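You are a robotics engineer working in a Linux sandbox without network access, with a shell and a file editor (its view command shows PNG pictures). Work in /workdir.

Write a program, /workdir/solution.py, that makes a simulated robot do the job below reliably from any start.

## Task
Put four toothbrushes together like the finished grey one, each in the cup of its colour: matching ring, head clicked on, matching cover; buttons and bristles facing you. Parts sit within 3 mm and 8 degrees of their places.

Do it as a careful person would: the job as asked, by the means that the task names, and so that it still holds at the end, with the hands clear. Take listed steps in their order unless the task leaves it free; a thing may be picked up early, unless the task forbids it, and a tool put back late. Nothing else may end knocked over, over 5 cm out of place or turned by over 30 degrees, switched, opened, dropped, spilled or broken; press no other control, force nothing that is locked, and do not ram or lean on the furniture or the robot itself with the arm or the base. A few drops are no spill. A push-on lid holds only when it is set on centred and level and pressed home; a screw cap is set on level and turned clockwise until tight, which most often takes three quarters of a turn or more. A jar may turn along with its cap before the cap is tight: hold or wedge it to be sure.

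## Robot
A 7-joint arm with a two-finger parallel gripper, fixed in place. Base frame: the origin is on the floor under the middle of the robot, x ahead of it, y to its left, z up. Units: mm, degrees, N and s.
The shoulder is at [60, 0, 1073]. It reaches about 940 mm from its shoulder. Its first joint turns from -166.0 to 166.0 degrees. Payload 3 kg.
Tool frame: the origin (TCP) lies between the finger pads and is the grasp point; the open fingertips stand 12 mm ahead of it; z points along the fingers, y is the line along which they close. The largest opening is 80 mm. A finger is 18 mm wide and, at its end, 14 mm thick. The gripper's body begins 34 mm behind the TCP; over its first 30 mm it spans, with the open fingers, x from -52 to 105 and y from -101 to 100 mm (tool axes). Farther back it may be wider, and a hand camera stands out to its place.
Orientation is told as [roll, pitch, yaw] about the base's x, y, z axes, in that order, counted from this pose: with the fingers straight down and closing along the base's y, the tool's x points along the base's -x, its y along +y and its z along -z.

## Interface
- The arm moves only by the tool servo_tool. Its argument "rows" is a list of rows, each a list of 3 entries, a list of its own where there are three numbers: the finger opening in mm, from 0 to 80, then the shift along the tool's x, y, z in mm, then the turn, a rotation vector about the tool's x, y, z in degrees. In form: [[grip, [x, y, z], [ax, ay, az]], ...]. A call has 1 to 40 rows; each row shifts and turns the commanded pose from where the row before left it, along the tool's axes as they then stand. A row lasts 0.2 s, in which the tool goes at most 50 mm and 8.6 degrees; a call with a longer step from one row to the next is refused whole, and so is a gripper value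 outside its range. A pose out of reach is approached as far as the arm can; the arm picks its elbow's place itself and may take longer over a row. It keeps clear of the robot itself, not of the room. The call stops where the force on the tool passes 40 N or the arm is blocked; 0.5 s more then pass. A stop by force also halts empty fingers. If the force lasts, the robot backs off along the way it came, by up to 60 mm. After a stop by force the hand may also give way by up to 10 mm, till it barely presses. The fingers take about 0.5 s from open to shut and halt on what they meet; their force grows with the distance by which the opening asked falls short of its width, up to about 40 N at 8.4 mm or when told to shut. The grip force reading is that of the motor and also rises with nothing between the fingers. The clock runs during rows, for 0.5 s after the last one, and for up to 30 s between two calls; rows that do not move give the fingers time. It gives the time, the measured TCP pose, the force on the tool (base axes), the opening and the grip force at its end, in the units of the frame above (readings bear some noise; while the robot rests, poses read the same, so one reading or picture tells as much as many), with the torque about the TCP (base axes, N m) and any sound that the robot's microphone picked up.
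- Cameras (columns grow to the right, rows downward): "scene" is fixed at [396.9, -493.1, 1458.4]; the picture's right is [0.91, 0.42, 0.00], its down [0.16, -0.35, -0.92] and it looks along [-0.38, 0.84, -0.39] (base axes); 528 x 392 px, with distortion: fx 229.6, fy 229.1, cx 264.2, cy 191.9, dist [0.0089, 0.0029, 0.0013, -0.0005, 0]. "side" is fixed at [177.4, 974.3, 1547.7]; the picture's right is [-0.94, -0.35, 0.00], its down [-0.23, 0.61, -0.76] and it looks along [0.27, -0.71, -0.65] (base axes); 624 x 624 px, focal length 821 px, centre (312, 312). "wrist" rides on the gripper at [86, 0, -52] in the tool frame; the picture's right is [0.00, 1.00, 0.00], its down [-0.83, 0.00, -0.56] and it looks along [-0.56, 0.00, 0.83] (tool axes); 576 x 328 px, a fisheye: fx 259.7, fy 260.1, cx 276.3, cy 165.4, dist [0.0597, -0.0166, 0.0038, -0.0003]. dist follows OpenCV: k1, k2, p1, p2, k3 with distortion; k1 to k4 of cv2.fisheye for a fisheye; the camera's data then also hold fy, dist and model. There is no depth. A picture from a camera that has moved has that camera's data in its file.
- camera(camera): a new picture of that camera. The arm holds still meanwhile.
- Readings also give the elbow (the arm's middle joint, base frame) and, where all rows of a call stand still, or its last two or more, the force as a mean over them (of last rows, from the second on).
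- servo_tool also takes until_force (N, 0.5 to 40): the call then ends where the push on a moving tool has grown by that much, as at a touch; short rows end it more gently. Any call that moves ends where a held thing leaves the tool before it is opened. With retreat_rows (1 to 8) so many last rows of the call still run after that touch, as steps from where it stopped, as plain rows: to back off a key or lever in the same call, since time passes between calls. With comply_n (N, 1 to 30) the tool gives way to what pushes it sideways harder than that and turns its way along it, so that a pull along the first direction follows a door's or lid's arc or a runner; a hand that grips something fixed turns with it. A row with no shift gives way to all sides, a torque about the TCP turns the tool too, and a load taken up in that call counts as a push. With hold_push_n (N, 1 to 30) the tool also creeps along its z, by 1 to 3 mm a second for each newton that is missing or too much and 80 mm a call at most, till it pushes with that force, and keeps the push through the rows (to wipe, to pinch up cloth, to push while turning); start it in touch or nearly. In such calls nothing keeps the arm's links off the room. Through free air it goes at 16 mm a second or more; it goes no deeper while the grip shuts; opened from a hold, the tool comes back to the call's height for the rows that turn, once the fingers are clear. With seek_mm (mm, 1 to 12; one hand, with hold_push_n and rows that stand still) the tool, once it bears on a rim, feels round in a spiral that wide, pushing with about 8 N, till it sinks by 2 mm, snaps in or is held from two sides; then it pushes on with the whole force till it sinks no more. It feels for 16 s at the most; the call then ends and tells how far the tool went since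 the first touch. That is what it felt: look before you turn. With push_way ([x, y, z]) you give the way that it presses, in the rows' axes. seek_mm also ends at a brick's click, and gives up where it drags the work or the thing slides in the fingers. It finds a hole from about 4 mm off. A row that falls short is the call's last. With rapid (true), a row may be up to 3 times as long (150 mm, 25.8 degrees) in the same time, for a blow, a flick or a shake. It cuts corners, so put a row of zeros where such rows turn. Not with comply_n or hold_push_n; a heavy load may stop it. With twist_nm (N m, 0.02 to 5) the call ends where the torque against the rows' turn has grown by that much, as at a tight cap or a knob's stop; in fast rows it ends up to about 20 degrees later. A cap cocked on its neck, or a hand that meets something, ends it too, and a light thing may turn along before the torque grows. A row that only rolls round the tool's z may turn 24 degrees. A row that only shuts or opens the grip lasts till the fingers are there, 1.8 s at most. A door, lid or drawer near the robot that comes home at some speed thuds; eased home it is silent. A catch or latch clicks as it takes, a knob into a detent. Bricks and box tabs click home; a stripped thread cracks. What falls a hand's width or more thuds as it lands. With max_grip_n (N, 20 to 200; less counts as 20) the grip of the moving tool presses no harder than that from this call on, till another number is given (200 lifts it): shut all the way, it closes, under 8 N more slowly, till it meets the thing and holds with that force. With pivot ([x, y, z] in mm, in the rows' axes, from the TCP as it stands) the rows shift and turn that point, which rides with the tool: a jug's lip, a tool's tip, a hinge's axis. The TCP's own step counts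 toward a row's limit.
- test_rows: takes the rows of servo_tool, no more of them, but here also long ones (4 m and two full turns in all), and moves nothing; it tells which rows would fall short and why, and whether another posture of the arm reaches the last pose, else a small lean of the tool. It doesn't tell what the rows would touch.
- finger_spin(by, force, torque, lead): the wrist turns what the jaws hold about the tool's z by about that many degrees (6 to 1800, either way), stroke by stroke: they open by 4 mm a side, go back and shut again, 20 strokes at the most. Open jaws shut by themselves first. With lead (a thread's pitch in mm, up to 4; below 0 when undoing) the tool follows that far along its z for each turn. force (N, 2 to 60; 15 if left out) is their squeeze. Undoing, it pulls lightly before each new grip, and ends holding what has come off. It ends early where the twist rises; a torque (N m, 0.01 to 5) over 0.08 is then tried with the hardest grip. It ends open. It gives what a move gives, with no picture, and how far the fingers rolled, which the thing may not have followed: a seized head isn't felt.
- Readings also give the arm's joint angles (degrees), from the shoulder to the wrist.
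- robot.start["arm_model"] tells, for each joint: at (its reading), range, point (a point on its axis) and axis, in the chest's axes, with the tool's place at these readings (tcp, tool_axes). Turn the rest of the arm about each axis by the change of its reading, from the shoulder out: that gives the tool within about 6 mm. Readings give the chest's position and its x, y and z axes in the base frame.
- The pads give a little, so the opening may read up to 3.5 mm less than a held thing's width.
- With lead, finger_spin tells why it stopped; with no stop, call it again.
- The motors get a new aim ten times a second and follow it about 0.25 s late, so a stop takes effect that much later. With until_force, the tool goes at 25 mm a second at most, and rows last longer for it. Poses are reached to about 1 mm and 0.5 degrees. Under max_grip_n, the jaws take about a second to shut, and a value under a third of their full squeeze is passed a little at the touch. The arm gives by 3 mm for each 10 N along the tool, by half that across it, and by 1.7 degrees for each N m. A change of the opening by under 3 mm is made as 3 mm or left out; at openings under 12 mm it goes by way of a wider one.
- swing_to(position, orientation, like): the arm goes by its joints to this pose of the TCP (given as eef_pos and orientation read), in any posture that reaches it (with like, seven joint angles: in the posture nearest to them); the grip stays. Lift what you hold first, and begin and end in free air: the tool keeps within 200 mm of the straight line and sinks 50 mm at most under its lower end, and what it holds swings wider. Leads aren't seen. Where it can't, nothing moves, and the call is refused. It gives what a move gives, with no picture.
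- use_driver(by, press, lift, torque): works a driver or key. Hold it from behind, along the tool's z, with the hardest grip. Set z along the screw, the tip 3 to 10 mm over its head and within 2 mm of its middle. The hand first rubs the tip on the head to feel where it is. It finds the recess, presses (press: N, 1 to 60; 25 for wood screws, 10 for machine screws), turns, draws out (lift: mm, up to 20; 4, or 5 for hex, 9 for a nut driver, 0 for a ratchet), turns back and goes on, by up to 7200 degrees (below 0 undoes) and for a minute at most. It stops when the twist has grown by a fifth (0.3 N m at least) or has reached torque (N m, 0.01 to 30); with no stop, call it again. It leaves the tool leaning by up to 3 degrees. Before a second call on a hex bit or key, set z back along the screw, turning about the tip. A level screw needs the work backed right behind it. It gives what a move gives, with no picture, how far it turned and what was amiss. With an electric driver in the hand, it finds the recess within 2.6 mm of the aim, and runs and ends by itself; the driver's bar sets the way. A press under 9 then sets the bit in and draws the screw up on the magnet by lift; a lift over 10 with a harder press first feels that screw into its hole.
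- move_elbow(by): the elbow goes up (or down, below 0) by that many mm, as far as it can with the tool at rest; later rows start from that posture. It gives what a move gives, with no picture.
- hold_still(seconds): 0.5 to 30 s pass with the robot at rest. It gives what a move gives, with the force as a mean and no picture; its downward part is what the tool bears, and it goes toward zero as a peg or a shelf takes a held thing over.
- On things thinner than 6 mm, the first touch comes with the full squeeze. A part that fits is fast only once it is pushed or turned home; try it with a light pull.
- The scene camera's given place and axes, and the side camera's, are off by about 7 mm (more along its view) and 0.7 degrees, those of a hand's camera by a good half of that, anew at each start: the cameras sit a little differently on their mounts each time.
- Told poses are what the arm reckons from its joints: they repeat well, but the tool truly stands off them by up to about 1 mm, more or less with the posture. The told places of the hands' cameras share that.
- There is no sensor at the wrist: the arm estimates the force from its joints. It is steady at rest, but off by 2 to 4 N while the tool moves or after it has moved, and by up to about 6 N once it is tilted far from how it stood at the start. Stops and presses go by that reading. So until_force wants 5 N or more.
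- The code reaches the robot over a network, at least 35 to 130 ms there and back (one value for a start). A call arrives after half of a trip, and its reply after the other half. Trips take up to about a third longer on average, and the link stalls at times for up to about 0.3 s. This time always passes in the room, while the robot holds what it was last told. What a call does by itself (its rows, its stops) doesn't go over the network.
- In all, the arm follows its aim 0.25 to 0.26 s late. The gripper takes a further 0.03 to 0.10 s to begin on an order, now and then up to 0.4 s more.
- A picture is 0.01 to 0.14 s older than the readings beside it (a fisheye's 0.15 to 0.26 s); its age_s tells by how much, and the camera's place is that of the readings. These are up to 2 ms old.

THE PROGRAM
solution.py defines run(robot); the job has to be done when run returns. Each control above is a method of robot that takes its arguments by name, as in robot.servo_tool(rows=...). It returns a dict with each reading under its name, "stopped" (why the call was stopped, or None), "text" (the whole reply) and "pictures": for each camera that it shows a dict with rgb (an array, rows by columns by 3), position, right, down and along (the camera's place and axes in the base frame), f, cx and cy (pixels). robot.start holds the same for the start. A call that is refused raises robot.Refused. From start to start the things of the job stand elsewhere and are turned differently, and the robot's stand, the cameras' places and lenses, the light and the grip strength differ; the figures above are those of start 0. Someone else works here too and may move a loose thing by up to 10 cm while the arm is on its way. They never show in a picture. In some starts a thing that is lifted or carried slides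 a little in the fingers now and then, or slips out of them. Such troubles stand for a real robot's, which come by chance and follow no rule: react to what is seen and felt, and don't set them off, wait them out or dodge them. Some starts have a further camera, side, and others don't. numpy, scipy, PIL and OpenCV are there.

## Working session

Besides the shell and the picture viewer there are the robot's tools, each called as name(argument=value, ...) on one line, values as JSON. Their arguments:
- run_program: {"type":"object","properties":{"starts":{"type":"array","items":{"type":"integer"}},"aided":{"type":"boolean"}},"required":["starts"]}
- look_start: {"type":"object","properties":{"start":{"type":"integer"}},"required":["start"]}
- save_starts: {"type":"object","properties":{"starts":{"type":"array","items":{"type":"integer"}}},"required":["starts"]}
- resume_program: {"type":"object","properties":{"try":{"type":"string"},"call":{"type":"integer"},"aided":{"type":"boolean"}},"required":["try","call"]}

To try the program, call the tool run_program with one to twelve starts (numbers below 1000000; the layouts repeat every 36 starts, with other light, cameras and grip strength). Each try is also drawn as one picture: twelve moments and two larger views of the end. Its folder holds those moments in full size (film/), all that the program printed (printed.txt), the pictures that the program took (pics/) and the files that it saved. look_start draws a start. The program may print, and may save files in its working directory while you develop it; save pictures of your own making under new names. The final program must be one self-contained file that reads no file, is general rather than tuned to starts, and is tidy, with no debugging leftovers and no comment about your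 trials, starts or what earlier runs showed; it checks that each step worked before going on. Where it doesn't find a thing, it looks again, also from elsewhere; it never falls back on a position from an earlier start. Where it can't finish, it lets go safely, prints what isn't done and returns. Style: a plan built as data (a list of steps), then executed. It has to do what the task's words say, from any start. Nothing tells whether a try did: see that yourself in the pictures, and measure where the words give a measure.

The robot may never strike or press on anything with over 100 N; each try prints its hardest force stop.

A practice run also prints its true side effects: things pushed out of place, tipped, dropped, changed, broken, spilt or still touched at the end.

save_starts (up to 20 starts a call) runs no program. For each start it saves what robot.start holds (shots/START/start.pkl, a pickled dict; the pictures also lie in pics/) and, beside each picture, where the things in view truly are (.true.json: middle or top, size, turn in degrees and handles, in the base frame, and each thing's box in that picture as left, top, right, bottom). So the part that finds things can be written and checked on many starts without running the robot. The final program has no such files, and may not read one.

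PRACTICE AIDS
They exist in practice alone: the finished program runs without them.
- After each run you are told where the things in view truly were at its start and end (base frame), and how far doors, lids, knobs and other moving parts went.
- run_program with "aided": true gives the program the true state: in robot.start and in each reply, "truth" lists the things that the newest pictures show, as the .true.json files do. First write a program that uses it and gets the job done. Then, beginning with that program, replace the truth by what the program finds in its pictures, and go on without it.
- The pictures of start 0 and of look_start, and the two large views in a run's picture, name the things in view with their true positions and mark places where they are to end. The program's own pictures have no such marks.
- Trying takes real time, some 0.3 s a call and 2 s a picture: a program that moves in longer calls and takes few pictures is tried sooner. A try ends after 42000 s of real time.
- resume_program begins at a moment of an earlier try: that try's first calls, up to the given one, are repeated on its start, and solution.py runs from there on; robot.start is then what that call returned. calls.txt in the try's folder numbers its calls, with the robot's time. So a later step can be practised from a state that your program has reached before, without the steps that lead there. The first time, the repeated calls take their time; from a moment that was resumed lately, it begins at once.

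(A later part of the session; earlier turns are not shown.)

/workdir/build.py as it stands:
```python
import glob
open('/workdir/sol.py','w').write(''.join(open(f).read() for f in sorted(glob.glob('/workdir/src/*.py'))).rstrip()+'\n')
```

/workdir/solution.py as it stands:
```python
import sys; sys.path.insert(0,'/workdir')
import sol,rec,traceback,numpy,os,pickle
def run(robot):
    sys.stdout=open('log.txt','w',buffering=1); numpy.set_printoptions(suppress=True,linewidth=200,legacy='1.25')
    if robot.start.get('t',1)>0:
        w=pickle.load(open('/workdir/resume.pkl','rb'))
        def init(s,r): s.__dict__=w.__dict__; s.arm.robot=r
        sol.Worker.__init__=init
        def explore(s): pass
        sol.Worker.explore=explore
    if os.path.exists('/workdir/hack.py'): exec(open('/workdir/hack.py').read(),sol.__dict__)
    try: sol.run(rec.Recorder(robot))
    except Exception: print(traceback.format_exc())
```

```bash
cd /workdir && cat src/f_work.py
```

```text
# ---------------------------------------------------------------- the skills

HOVER = 50  # the hand pauses this far above a grasp or a seat
TOUCH = 6


class Worker:
    """Carries out the steps of a plan."""

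    def __init__(self, robot):
        self.arm = Arm(robot)
        self.scene = Scene(self.arm)
        self.held = self.hold = None  # the part in the fingers, and the tool's pose in its frame
        self.width = 0  # what the fingers read with that hold
        self.faults = []

    # -- getting about

    def load(self):
        """The fingers and what they hold, as points in the tool frame; the part may slide down."""
        points = [fingers(*sorted((self.arm.grip, self.arm.opening)))]
        for body in replace(self.held, pose=inv(self.hold)).bodies if self.held else []:
            points += [body, body + 10 * Z]
        return np.vstack(points)

    def travel(self, goal):
        if not self.held:
            self.arm.unwind()
        self.arm.keep_elbow_up()
        front = -self.scene.frame[:3, 1]
        try:
            self.arm.move(*self.scene.terrain().route(self.arm.pose, goal, self.load(), front, self.scene.worktop))
        except Setback:
            self.scene.blocked.append(goal)
            raise

    def in_sight(self, part, tool, terrain):
        lens = (tool @ self.scene.camera.mount)[:3, 3]
        return terrain.gaps(np.linspace(part.centre, lens, 60)[8:])[3] > 0

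    def look_at(self, part, yaws, offset=HOVER * Z):
        """A close picture of a part, from whichever of the yaws gives the best view."""
        terrain, around = self.scene.terrain(), self.scene.terrain(without=self.scene.stack_of(part))
        options = []
        for yaw in yaws:
            tool = tool_pose(part.centre + offset, yaw)
            for _ in range(3):
                tool = within_reach(tool)
                tool[2, 3] = max(tool[2, 3], terrain.safe_height(tool, self.load()))
            flaws = terrain.failures(tool) + (not self.in_sight(part, tool, around))
            turned_back = abs(wrap(tool_terms(tool)[1] - yaw))
            options.append((norm(tool[:3, 3] - part.centre) + 3 * turned_back + 300 * flaws, tool))
        self.travel(min(options, key=lambda option: option[0])[1])
        return self.scene.look()

    def find_front(self, handle):
        """Go round a standing handle until its button is seen; gives that view."""
        for side in (0, 70, 140, -70, -140):
            yaw = bearing(self.scene.frame[:3, 1]) + side
            view = self.look_at(handle, [yaw], 95 * Z - 60 * heading(yaw))
            face(handle, [view])
            if handle.faced:
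                handle.pose = handle.pose @ turn(spin_error(handle, view) * Z)
                return view
        raise Setback("its button is not seen")

    # -- picking up

    def choose(self, part, goals, stack=()):
        for move in self.scene.moves(part, goals, stack)[:20]:
            stops = [shift(height * Z) @ pose @ move.hold for pose in (part.pose, move.goal)
                     for height in (HOVER, 0, HOVER)]
            if self.arm.can_reach(*stops):
                self.arm.grip = move.width + 2 * GAP
                return move
        raise Setback("there is no room to grasp it")

    def fetch(self, part, goals, stack=()):
        """Look at a part closely and lift it in a grasp that suits one of the goals; gives that goal."""
        move = self.choose(part, goals(), stack)
        across, fan = np.array([70, -70, 110, -110]), np.array([0, 25, -25])
        if part.upright:
            sides = [tool_terms(part.pose @ move.hold)[1] + across]
        else:
            sides = [bearing(part.axis) + turns for turns in (fan, across, fan + 180)]
        views = [self.look_at(part, yaws) for yaws in sides]
        around = self.scene.terrain(without=[part])
        for _ in range(3):
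            grasp = part.pose @ move.hold
            self.travel(shift(HOVER * Z) @ grasp)
            views.append(self.scene.look())
            settle(part, views)
            if part.kind == "head" and part.upright:
                self.scene.square_up(part, views)
            clear = [view for view in views if self.in_sight(part, view.tool, around)] or views
            if rate(part, clear[-1:]) < FOUND / 2:
                raise Setback("it is not where it was")
            if is_near(grasp, part.pose @ move.hold, 4, 8):
                break
            move = self.choose(part, goals(), stack)
        else:
            raise Setback("its pose stays unclear")
        print("   grasp", round(move.cost), round(move.hold[2, 3]), [(round(t[1]), round(norm(t[2]))) for t in (tool_terms(part.pose @ move.hold), tool_terms(move.goal @ move.hold))])  # dev
        self.pinch(part, move)
        # Closing has centred the part between the pads and squared it to them.
        slip = (inv(part.pose @ move.hold) @ self.arm.pose)[:3, 3] * (1, 0, 1)
        self.held, self.hold, self.width = part, move.hold @ shift(slip), self.arm.opening
        self.scene.loose.remove(part)
        self.lift()
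        if self.has_slid():
            self.let_go(part.pose)
            raise Setback("it slid in the fingers")
        self.check_hold(self.scene.look())
        return move.goal

    def lift(self):
        """Lift the held part and, near the worktop's edge, draw it in as far as there is room."""
        terrain, load, clear = self.scene.terrain(), self.load(), shift(20 * Z) @ self.arm.pose
        ends = [shift(length * heading(angle)) @ clear for length in (0, 15, 30, 45) for angle in range(0, 360, 30)]
        ends.sort(key=lambda end: -min(depth_inside(self.scene.worktop, end[:3, 3]), 40))
        roomy = (end for end in ends if all(terrain.clearance(pose, load) > 4 for pose in between(clear, end, 5, 5)))
        end = next(roomy, clear) if self.held.small else clear
        self.arm.move(clear, end, shift((HOVER - 20) * Z) @ end, step=12)

    def pinch(self, part, move):
        grasp = part.pose @ move.hold
        if all(self.arm.lower(shift(height * Z) @ grasp, TOUCH) + height > 3 for height in (25, 0, 0)):
            self.scene.blocked.append(grasp)
            raise Setback("something is in the way of the fingers")
        self.arm.set_grip(0, GENTLE if part.small else FIRM)
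        for _ in range(3):  # a head that is caught askew comes round with each new grip
            if part.kind == "head" and part.upright and self.arm.opening >= move.width:
                self.arm.set_grip(move.width + 2 * GAP)
                self.arm.set_grip(0, FIRM)
        least = move.width - 1.8 if part.kind == "cover" and move.exact else move.width * .4
        print("   w", self.arm.opening)  # dev
        if not least < self.arm.opening < move.width + 2.2:
            raise Setback(f"the fingers closed to {self.arm.opening:.0f} mm")

    def has_slid(self):
        """A handle tapers towards its top, so the opening tells whether it has slid down, and how far."""
        if self.held.kind != "handle" or self.held.fallen or self.arm.opening > self.width - 1.2:
            return False
        self.width = self.arm.opening
        self.hold = moved_to(self.hold, np.interp(self.width, (10, 23), (160, 124)) * Z)
        print("   slid", self.width)  # dev
        return True

    def check_hold(self, view):
        """See how the part sits in the fingers now; it may have slid down or swung. Tells whether
        it seems askew beyond that."""
        if self.arm.opening < EMPTY:
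            raise Setback("it slipped out of the fingers")
        expected = replace(self.held, pose=view.tool @ inv(self.hold))
        if expected.kind == "handle" or expected.tint == "pale":
            return self.has_slid()
        poses = [shift(-slide * Z) @ expected.pose for slide in np.arange(0, min(expected.shape.size[2], 30), 4)]
        axes = turn(tilt_between(view.tool[:3, 2], -Z)) @ view.tool
        trials = [replace(expected, pose=pose) for pose in poses]
        fit(trials, [view], (.1, .1, 2, .05, 1, .05), (8, 5, 3, 2, 2), axes, held=True)
        seen = best_of(trials)
        fits_better = seen.match > max(FOUND / 3, 1.5 * rate(expected, [view], held=True))
        if fits_better and norm(seen.foot - expected.foot) > 1.5:
            print("   hold", round(seen.match, 2), round(rate(expected, [view], held=True), 2), ((seen.foot - expected.foot) @ axes[:3, :3]).round(1), rotvec_of(inv(view.tool) @ seen.pose @ self.hold).round(1))  # dev
            self.hold = inv(seen.pose) @ view.tool
        return seen.small and seen.match < FOUND

    # -- putting down

    def release(self, twist=0):
        self.held = None
        self.arm.set_grip(self.arm.opening + 2 * GAP)
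        if twist:
            self.arm.move(shift(1.5 * Z) @ self.arm.pose @ turn(twist * Y))
        self.arm.rise(HOVER)

    def slide_on(self, seat, entry):
        """Lower the held part onto its seat; where it lands on the rim, feel around for the way in."""
        front = bearing(-self.scene.frame[:3, 1])
        around = [radius * heading(front + angle) for radius in (2, 4) for angle in range(0, 360, 120 // radius)]
        if self.held.kind == "handle":  # its foot can swing far along the pads
            swing = unit(np.cross((seat @ self.hold)[:3, 1], Z))
            around = [length * swing for length in (3, -3, 6, -6, 9, -9, 12, -12, 15, -15)] + around
        self.arm.lower(shift((entry + 6) * Z) @ seat @ self.hold, TOUCH)
        depths = itertools.chain([3], itertools.repeat(8))  # what glides on freely needs only a touch
        for attempt, offset in enumerate([0 * X] * 2 + around):
            for enough, depth in zip((3, entry - 7), depths):
                short = self.arm.lower(shift(offset - depth * Z) @ seat @ self.hold, TOUCH + 2) - depth
                print("   short", round(short, 1))  # dev
                if short < enough:
                    return
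            if attempt:
                self.arm.move(shift(offset + (short + 4) * Z) @ seat @ self.hold, step=4)
            elif self.check_hold(self.scene.look()):
                break
        raise Setback("it does not go on")

    def click(self):
        """Press down, harder and harder, until a click is heard; tells whether it is."""
        for force in (20, 28, 34):
            self.arm.lower(shift(-28 * Z) @ self.arm.pose, force)
            print("   push", force, self.arm.sounds)  # dev
            if "snap" in self.arm.sounds or "click" in self.arm.sounds:
                return True
        return False

    def sits_right(self, part, view):
        seen = replace(part)
        freedom = (.2, .2, 20, .02, .02, 30) if part.small else (.5, .5, .5, .02, .02, .02)
        fit([seen], [view], freedom, WIDE)
        error = inv(part.pose) @ seen.pose
        print("   seen", round(seen.match, 2), error[:3, 3].round(1), rotvec_of(error).round(0))  # dev
        return seen.match > FOUND / 3 and abs(error[2, 3]) < 3 and norm(rotvec_of(error)) < 8

    def put_down(self, spot):
        self.travel(shift(HOVER * Z) @ spot @ self.hold)
        self.check_hold(self.scene.look())
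        if not self.held.small and replace(self.held, pose=spot).upright:
            self.slide_on(spot, STANDS[self.held.kind][1])
        self.let_go(spot)

    def let_go(self, spot):
        part = self.held
        for twist in (0, 15, -15):  # to wipe off what clings to a pad
            if self.arm.lower(shift(-8 * Z) @ spot @ self.hold, TOUCH) > 11:
                self.arm.lower(shift(-8 * Z) @ spot @ self.hold, TOUCH)
            self.release(twist)
            if not (part.small and self.arm.feels_something()):
                break
        self.arm.set_grip(self.width + 2 * GAP)
        part.pose = levelled(replace(part, pose=spot)).pose
        self.scene.loose.append(part)

    # -- the steps

    def explore(self):
        self.scene.explore()

    def review(self):
        self.withdraw()
        self.scene.review()

    def fit_on(self, part, colour):
        stack = self.scene.stacks[colour]
        if part.kind == "handle" and not part.faced:
            self.find_front(part)
        seat = self.fetch(part, lambda: seats(part, stack[-1]), stack)
        self.travel(shift(HOVER * Z) @ seat @ self.hold)
        view = self.scene.look()
        self.check_hold(view)
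        if part.kind in ("ring", "head"):
            seat = shift(self.scene.track(stack, view)) @ seat
        self.arm.sounds = ""
        self.slide_on(seat, part.shape.entry)
        if self.arm.opening < EMPTY:
            raise Setback("it slipped out of the fingers")
        if part.kind == "head" and not self.click():
            self.faults.append(f"the {colour} brush's head has not clicked")
        part.pose = part.seat_on(stack[-1])
        self.release()
        if not self.sits_right(part, self.scene.look()):
            raise Setback("it is not seen in its place")
        stack.append(part)

    def square(self, colour):
        """Turn a handle in its cup, a little at a time, until its button faces the robot."""
        cup, handle, *_ = stack = self.scene.stacks[colour]
        for _ in range(12):
            self.scene.track(stack, self.find_front(handle))
            spin = rotvec_of(inv(cup.pose) @ handle.pose)[2]
            print("   spin", round(spin, 1))  # dev
            if abs(spin) < 4.5:
                return
            goal = handle.pose @ turn(-np.clip(spin, -20, 20) * Z)
            move = self.choose(handle, [Goal(0, goal)])
            self.travel(shift(HOVER * Z) @ handle.pose @ move.hold)
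            self.pinch(handle, move)
            self.arm.move(goal @ move.hold)
            handle.pose = goal
            self.release()
        self.faults.append(f"the {colour} brush does not face the front")

    def set_aside(self, part):
        """Stand a part on a free spot of the board; a small one may take several goes."""
        goals = partial(self.scene.resting_poses, part)
        for _ in range(3 if part.small else 1):
            self.put_down(self.fetch(part, goals))
            if part.upright or all(move.goal[2, 2] < .5 for move in self.scene.moves(part, goals())[:1]):
                return

    def inspect(self, colour):
        """Note what a brush lacks, or that it no longer stands right."""
        stack = self.scene.stacks[colour]
        if KINDS[len(stack):]:
            self.faults.append(f"the {colour} brush lacks its {', '.join(KINDS[len(stack):])}")
        elif not self.sits_right(stack[-1], self.look_at(stack[-1], [bearing(self.scene.frame[:3, 1])])):
            self.faults.append(f"the {colour} brush stands askew")

    def put_back(self):
        if self.held and self.arm.feels_something():
            self.put_down(self.held.pose)

    def withdraw(self):
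        """Set down whatever is still held, open the fingers and go up over everything."""
        if self.held and self.arm.opening > EMPTY:
            self.arm.lower(shift(-self.arm.height_over(self.scene.frame) * Z) @ self.arm.pose, TOUCH)
        self.held = None
        if self.arm.grip == 0:
            self.arm.set_grip(self.arm.opening + 2 * GAP)
        position, yaw, _ = tool_terms(self.arm.pose)
        self.travel(within_reach(tool_pose(np.append(position[:2], self.scene.frame[2, 3] + 290), yaw)))
        self.arm.grip = 80.0


# ---------------------------------------------------------------- the plan

# `purpose` is the colour of a brush and the kind of part that it is about to get.
Step = namedtuple("Step", "action arguments purpose", defaults=((), None))
Option = namedtuple("Option", "cost colour part aside")
EASY = 20  # a move that costs more is worth avoiding
PATIENCE = 12  # so many steps may be spent on one purpose
LAG = .8  # each brush is built so many parts behind its neighbour, which leaves room for the hand


def best_option(scene, stack, worlds):
    """The easiest way to get a brush its next part. `worlds` has the parts as they stand before each
    fit so far, and `aside` tells before which of those the part is to be set aside, if at all."""
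    colour = stack[0].colour
    options = [Option(np.inf, colour, None, None)]
    choice = [part for part in scene.loose if part in worlds[-1] and is_next(part, stack)]
    for part in sorted(choice, key=lambda part: norm(part.foot - stack[0].foot)):
        # What lies behind the rack is better fetched before the brushes wall it in.
        delays = 6 * scene.is_behind_rack(part) * np.arange(len(worlds)).clip(max=5)
        if part.upright:
            cost = least_cost(scene.moves(part, seats(part, stack[-1]), stack, worlds[-1])) + delays[-1]
            options.append(Option(cost, colour, part, None))
            if cost < EASY:
                break
        if part.small or not part.upright or options[-1].cost == np.inf:
            earliest = 0 if part.small or not part.upright else len(worlds) - 1
            for moment in reversed(range(earliest, len(worlds))):
                cost = least_cost(picks(part, scene.terrain(worlds[moment], [part]))) + delays[moment]
                options.append(Option(cost + EASY + part.upright * moment / 4, colour, part, moment))
    return min(options, key=lambda option: option.cost)


def make_plan(scene, spent):
    """The steps that are left, up to where the scene has to be surveyed again."""
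    stacks = {colour: list(stack) for colour, stack in scene.stacks.items()}
    worlds, stages = [scene.parts], []

    def urgency(stack):
        """A cover that gives trouble waits until the board is emptier."""
        colour = stack[0].colour
        return len(stack) + LAG * list(stacks).index(colour) + spent[colour, "cover"] // 2 * (len(stack) == 4) * 2

    while due := [stack for stack in stacks.values()
                  if KINDS[len(stack):] and spent[stack[0].colour, KINDS[len(stack)]] < PATIENCE]:
        due.sort(key=urgency)
        options = (best_option(scene, stack, worlds) for stack in due)
        nothing = Option(np.inf, due[0][0].colour, None, None)
        cost, colour, part, aside = next((option for option in options if option.part), nothing)
        stack = stacks[colour]
        purpose = colour, KINDS[len(stack)]
        print(f"{colour[0]}{purpose[1][:2]}:{cost:.0f}" + ("" if aside is None else f"@{aside}"), end=" ")  # dev
        stages.append([])
        review = Step(Worker.review, (), purpose)
        if part is None:
            return sum(stages, []) + [review]
        if aside is not None:
            stages[aside].insert(0, Step(Worker.set_aside, (part,), purpose))
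            if not part.small:
                return sum(stages[:aside], []) + [stages[aside][0], review]
        if part.kind == "head":
            stages[-1].append(Step(Worker.square, (colour,), purpose))
        stages[-1].append(Step(Worker.fit_on, (part, colour), purpose))
        stack.append(replace(part, pose=part.seat_on(stack[-1])))
        worlds.append([stack[-1] if other is part else other for other in worlds[-1]])
    return sum(stages, [])


def execute(plan, worker, spent):
    """Carry out steps until one goes wrong; tells whether all went well."""
    print()  # dev
    for action, arguments, purpose in plan:
        spent[purpose] += 1
        print(action.__name__, *arguments, worker.arm.robot.n)  # dev
        try:
            action(worker, *arguments)
        except (Setback, worker.arm.robot.Refused) as trouble:
            print("SETBACK", worker.arm.robot.n, action.__name__.replace("_", " "), *arguments[:1], "-", trouble)  # dev
            print("Setback in", action.__name__.replace("_", " "), *arguments[:1], "-", trouble)  # final
            return False
    return True


def run(robot):
    worker, spent = Worker(robot), Counter()
    if not any(execute([Step(Worker.explore)], worker, spent) for _ in range(2)):
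        print("Not done: the parts were not found.")
        return
    while plan := make_plan(worker.scene, spent):
        if not execute(plan, worker, spent):
            execute([Step(Worker.put_back)], worker, spent)
            execute([Step(Worker.review)], worker, spent)
    for step in [Step(Worker.inspect, (colour,)) for colour in worker.scene.stacks] + [Step(Worker.withdraw)]:
        execute([step], worker, spent)
    for fault in worker.faults:
        print(f"Not done: {fault}.")
```

```bash
cd /workdir && cat src/a_base.py src/c_arm.py; cat final.py
```

```text
"""Assemble four toothbrushes in the cups of their colours.

The wrist camera surveys the worktop and part models are fitted to the outlines in its pictures.
A plan (a list of steps) is built from that and then executed. Every step looks at its part again,
picks a grasp that clears the surroundings, and is checked by touch and by sight.
Units are mm, degrees and N; poses are 4 x 4 matrices in the base frame.
"""
import itertools
from collections import Counter, namedtuple
from contextlib import suppress
from copy import copy
from dataclasses import dataclass, replace
from functools import partial

import cv2
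import numpy as np
from numpy.linalg import inv, norm
from scipy import ndimage, optimize
from scipy.spatial.transform import Rotation

# ---------------------------------------------------------------- geometry

X, Y, Z = np.eye(3)


def unit(v):
    return v / (norm(v, axis=-1, keepdims=True) + 1e-12)


def shift(v):
    pose = np.eye(4)
    pose[:3, 3] = v
    return pose


def turn(rotvec):
    pose = np.eye(4)
    pose[:3, :3] = cv2.Rodrigues(np.radians(rotvec, dtype=float))[0]
    return pose


def turn_about(point, rotvec):
    return shift(point) @ turn(rotvec) @ shift(-point)


def rotvec_of(pose):
    return Rotation.from_matrix(pose[:3, :3]).as_rotvec(degrees=True)


def tilt_between(a, b):
    """The shortest rotation vector that takes direction a to direction b."""
    axis = np.cross(a, b)
    return unit(axis) * np.degrees(np.arctan2(norm(axis), a @ b))


def moved_to(pose, position):
    return shift(position - pose[:3, 3]) @ pose


def apply(pose, points):
    return points @ pose[:3, :3].T + pose[:3, 3]


def bearing(v):
    return np.degrees(np.arctan2(v[1], v[0]))


def heading(angle):
    return turn(angle * Z)[:3, 0]


def wrap(angle):
    return (angle + 180) % 360 - 180


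def depth_inside(points, point):
    """How far a point is inside the hull of the points, seen from above."""
    return cv2.pointPolygonTest(cv2.convexHull(points[:, :2].astype(np.float32)), point[:2].tolist(), True)


def lattice(*axes):
    return np.stack(np.meshgrid(*axes, indexing="ij"), -1).astype(float)


def box(xs, ys, zs):
    return lattice(xs, ys, zs).reshape(-1, 3)


def lathe(*profile):
    """Points of a round body, from (radius, height) pairs."""
    angles = np.linspace(0, 2 * np.pi, 36, endpoint=False)
    return np.array([(r * np.cos(a), r * np.sin(a), z) for r, z in profile for a in angles])


# ---------------------------------------------------------------- parts

COLOURS = ("yellow", "pink", "teal", "blue")

# A part's frame has its origin under its foot, z along its axis and its front towards -y.
#   pieces: its convex bodies, whose outline shows above the height `hidden` while it stands
#   extras: further bodies that only take up room
#   marks:  flat patches of another tint, with the way that they face and a step to beside them
#   seat:   where its foot belongs on the part below it, and `entry`: how far it slides on
Shape = namedtuple("Shape", "size pieces hidden extras marks seat entry", defaults=(-1, [], [], (0, 0, 0), 0))
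Mark = namedtuple("Mark", "tint corners normal aside")
SHAPES = {
    "cup": Shape((38, 38, 26), [lathe((17.5, 0), (19.2, 26))], hidden=16),
    "handle": Shape((27, 27, 135), [lathe((13.5, 0), (13.5, 105), (12.9, 115), (12, 122), (11, 131), (9.7, 135))],
                    hidden=36, extras=[lathe((4, 135), (4, 166))],
                    marks=[Mark("white", box((-6, 6), (-14.2, -12.3), (53, 103)), -Y, 38 * Z)],
                    entry=27),
    "ring": Shape((19, 19, 9), [lathe((9.5, 0), (9.5, 9))], seat=(0, 0, 135), entry=31),
    "head": Shape((14, 14, 84), [lathe((7, 0), (7, 24), (4, 36))],
                  extras=[box((-6.3, 6.3), (-12, 3), (60, 84))],
                  marks=[Mark("blue", box((-1.8, 1.8), (-12, -11.5), (63.5, 81.3)), -Y, 5.3 * X),
                         Mark("blue", box((-1.8, 1.8), (-12, -3.2), (80.5, 81.3)), Z, 5.3 * X)],
                  seat=(0, 0, 9), entry=22),
    "cover": Shape((17.5, 20.8, 28.8), [box((-8.75, 8.75), (-10.4, 10.4), (0, 28.8))],
                   seat=(0, -5, 57.6), entry=27),
}
KINDS = tuple(SHAPES)  # from the bottom up
NECK = lathe((3.5, 38), (3.5, 58))  # of a head; it shows well only when that lies


@dataclass(eq=False)
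class Part:
    kind: str
    colour: str
    pose: np.ndarray
    match: float = 0.0  # the share of its outline that the last fit found
    faced: bool = False  # whether its front has been seen

    def __str__(self):
        return f"{self.colour} {self.kind}"

    @property
    def shape(self):
        return SHAPES[self.kind]

    @property
    def foot(self):
        return self.pose[:3, 3]

    @property
    def axis(self):
        return self.pose[:3, 2]

    @property
    def centre(self):
        return self.foot + self.axis * self.shape.size[2] / 2

    @property
    def upright(self):
        return self.axis[2] > .995

    @property
    def fallen(self):
        return self.axis[2] < .8

    @property
    def small(self):
        return self.kind in ("ring", "cover")

    @property
    def tint(self):
        return "pale" if self.colour == "white" and self.fallen else self.colour

    @property
    def bodies(self):
        return [apply(self.pose, body) for body in self.shape.pieces + self.shape.extras]

    def turned(self, rotvec):
        """Its pose after a turn about its centre."""
        return turn_about(self.centre, rotvec) @ self.pose

    def seat_on(self, below):
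        return below.pose @ shift(self.shape.seat)


# ---------------------------------------------------------------- the arm

DOWN = turn(180 * Y)  # the tool with its fingers down, at no yaw
SHOULDER = np.array([60.0, 0.0, 1073.0])
MIDDLE_YAW = 45  # the yaw, counted from the arm's bearing, with the last joint at mid-range
GENTLE, FIRM = 20, 200  # limits of the grip
EMPTY = 1.5  # shut fingers read less than this


class Setback(Exception):
    """Something did not go as it should."""


def tool_pose(position, yaw, tilt=(0, 0, 0)):
    return shift(position) @ turn(tilt) @ turn(yaw * Z) @ DOWN


def tool_terms(pose):
    """The position, yaw and tilt of a pose, with the yaw wound as the last joint can take it."""
    tilt = tilt_between(-Z, pose[:3, 2])
    middle = bearing(pose[:3, 3] - SHOULDER) + MIDDLE_YAW
    return pose[:3, 3], middle + wrap(bearing(-(turn(-tilt) @ pose)[:3, 0]) - middle), tilt


def between(start, goal, step, swing):
    """Poses on the straight way to a goal, at most `step` mm and about `swing` degrees apart."""
    first, last = tool_terms(start), tool_terms(goal)
    length, yaw, tilt = (norm(b - a) for a, b in zip(first, last))
    count = int(max(length / step, np.hypot(yaw + tilt / 3, tilt) / swing)) + 1
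    return [tool_pose(*(a + (b - a) * k / count for a, b in zip(first, last))) for k in range(1, count + 1)]


def wrist_and_elbow(pose, sway=0.0):
    """Roughly where the wrist and the elbow are for a tool pose, with the elbow up or swayed aside."""
    along = pose[:3, 2]
    back = pose[:3, 3] - 207 * along
    elbow = SHOULDER + 300 * Z
    for _ in range(2):
        wrist = back + 88 * unit(elbow - back - along * (along @ (elbow - back)))
        span, way = norm(wrist - SHOULDER), unit(wrist - SHOULDER)
        out = np.clip((span ** 2 + 327 ** 2 - 393 ** 2) / (2 * span), -327, 327)
        up = unit(Z - way * way[2] + sway * (way[1] * X - way[0] * Y))
        elbow = SHOULDER + out * way + np.sqrt(327 ** 2 - out ** 2) * up
    return wrist, elbow


def stretch(pose):
    """How far the wrist is from the shoulder; the arm is straight at 720 mm."""
    return norm(wrist_and_elbow(pose)[0] - SHOULDER)


def comfortable(pose):
    """Whether the arm holds this pose well inside its reach and its joints' ranges."""
    wrist, elbow = wrist_and_elbow(pose)
    forearm = unit(wrist - elbow) @ pose[:3, :3]
    position, yaw, _ = tool_terms(pose)
    rolls = wrap(np.array([bearing(-forearm), yaw - bearing(position - SHOULDER)]) - MIDDLE_YAW)
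    return 260 < norm(wrist - SHOULDER) < 695 and abs(rolls).max() < 146 and forearm[2] < .94


def within_reach(pose):
    """The pose, drawn in towards the robot and turned back as far as the arm needs."""
    position, yaw, tilt = tool_terms(pose)
    middle = bearing(position - SHOULDER) + MIDDLE_YAW
    pose = tool_pose(position, np.clip(yaw, middle - 138, middle + 138), tilt)
    while stretch(pose) > 680:
        pose = shift(5 * unit((SHOULDER - position) * (1, 1, 0))) @ pose
    return pose


class Arm:
    def __init__(self, robot):
        self.robot = robot
        self.reading = robot.start
        self.grip = self.opening
        self.squeeze = GENTLE
        self.sounds = ""

    @property
    def pose(self):
        pose = shift(self.reading["eef_pos"])
        pose[:3, :3] = Rotation.from_euler("xyz", self.reading["orientation"], degrees=True).as_matrix()
        return pose @ DOWN

    @property
    def opening(self):
        return float(np.clip(self.reading["gripper_width"], 0, 80))

    def _rows(self, goals, step, swing):
        poses = [self.pose]
        for goal in goals:
            if len(poses) == 1 or not np.allclose(poses[-1], goal):
                poses += between(poses[-1], goal, step, swing) + [goal]
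        changes = [inv(a) @ b for a, b in zip(poses, poses[1:])]
        return [[self.grip, change[:3, 3].tolist(), rotvec_of(change).tolist()] for change in changes]

    def _still(self, count):
        return [[self.grip, [0, 0, 0], [0, 0, 0]]] * count

    def _send(self, rows, **options):
        """Run rows; tells whether they were stopped."""
        for first in range(0, len(rows), 40):
            self.reading = self.robot.servo_tool(rows=rows[first:first + 40], max_grip_n=self.squeeze, **options)
            self.sounds += str(self.reading.get("heard") or "")
            if self.reading["stopped"] or "out of reach" in self.reading["text"]:
                return True
        return False

    def can_reach(self, *goals):
        return "would fall short" not in self.robot.test_rows(rows=self._rows(goals, 300, 60))

    def move(self, *goals, step=40):
        """Go through free air and come to rest."""
        if self._send(self._rows(goals, step, 8) + self._still(2)):
            raise Setback(f"the arm fell short ({self.reading['stopped'] or 'out of reach'})")

    def lower(self, goal, force):
        """Line up over a goal and go slowly down to it, or until a touch of that force.
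        Tells how far above the goal the tool ends."""
        lined_up = shift(max(self.height_over(goal) - 2, 0) * Z) @ goal
        self._send(self._rows([lined_up, goal], 4, 2), until_force=force)
        return self.height_over(goal)

    def height_over(self, pose):
        return self.pose[2, 3] - pose[2, 3]

    def rise(self, height):
        self.move(shift(height * Z) @ self.pose, step=12)

    def set_grip(self, opening, squeeze=GENTLE):
        self.grip, self.squeeze = float(min(opening, 80)), squeeze
        if self._send(self._still(4)):  # the jolt of the first touch can halt the fingers
            self._send(self._still(4))

    def feels_something(self):
        """Shut the fingers; tells whether there is anything between them."""
        self.set_grip(0, self.squeeze)
        return self.opening > EMPTY

    def unwind(self):
        """An upper arm that has rolled over comes back only with the hand drawn in, high up."""
        if abs(self.reading["joint angles"][2]) > 85:
            print("   unwind", self.reading["joint angles"])  # dev
            ahead = bearing(self.pose[:3, 3] - SHOULDER)
            drawn_in = tool_pose(SHOULDER + 400 * heading(ahead) + 120 * Z, ahead)
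            with suppress(Setback):
                self.rise(-self.height_over(drawn_in))
            self.move(drawn_in)
            for _ in range(2):
                self.reading = self.robot.move_elbow(by=100)

    def keep_elbow_up(self):
        usual = wrist_and_elbow(self.pose)[1]
        if norm(usual - self.reading["elbow"]) > 70:
            print("   elbow", round(norm(usual - self.reading["elbow"])), end=" ")  # dev
            self.reading = self.robot.move_elbow(by=float(max(usual[2] - self.reading["elbow"][2], 0) + 20))
            print(round(norm(usual - self.reading["elbow"])))  # dev


"""src -> clean.py (self-contained)"""
import build,ast
L=[l.replace('  # final','') for l in open('sol.py').read().split('\n') if not l.endswith('# dev')]
s='\n'.join(L).rstrip()+'\n'
s=s.replace('        cost, colour, part, aside = next','        _, colour, part, aside = next')
open('clean.py','w').write(s); t=ast.parse(s)
for i,l in enumerate(s.split('\n')):
    if len(l)>120: print('long',i+1,len(l))
names=[n.id for n in ast.walk(t) if isinstance(n,ast.Name)]+[n.attr for n in ast.walk(t) if isinstance(n,ast.Attribute)]
for n in ast.walk(t):
    if isinstance(n,(ast.FunctionDef,ast.ClassDef)) and n.name not in names and not n.name.startswith('__'): print('unused',n.name)
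    if isinstance(n,ast.alias) and (n.asname or n.name) not in names: print('unused',n.name)
for n in set(names):
    if n.isupper() and names.count(n)==1: print('once',n,end='; ')
print(len(L),'lines')
```

```bash
cd /workdir && python final.py && cp clean.py solution.py && python -c "import solution" && grep -n "dev\b\|open(\|pickle\|truth" solution.py; grep -n "print" solution.py
```

```text
unused run
once BORDER_REPLICATE; once MORPH_ELLIPSE; once MORPH_TOPHAT; once INTER_LINEAR; 1789 lines
1771:            print("Setback in", action.__name__.replace("_", " "), *arguments[:1], "-", trouble)
1779:        print("Not done: the parts were not found.")
1788:        print(f"Not done: {fault}.")
```

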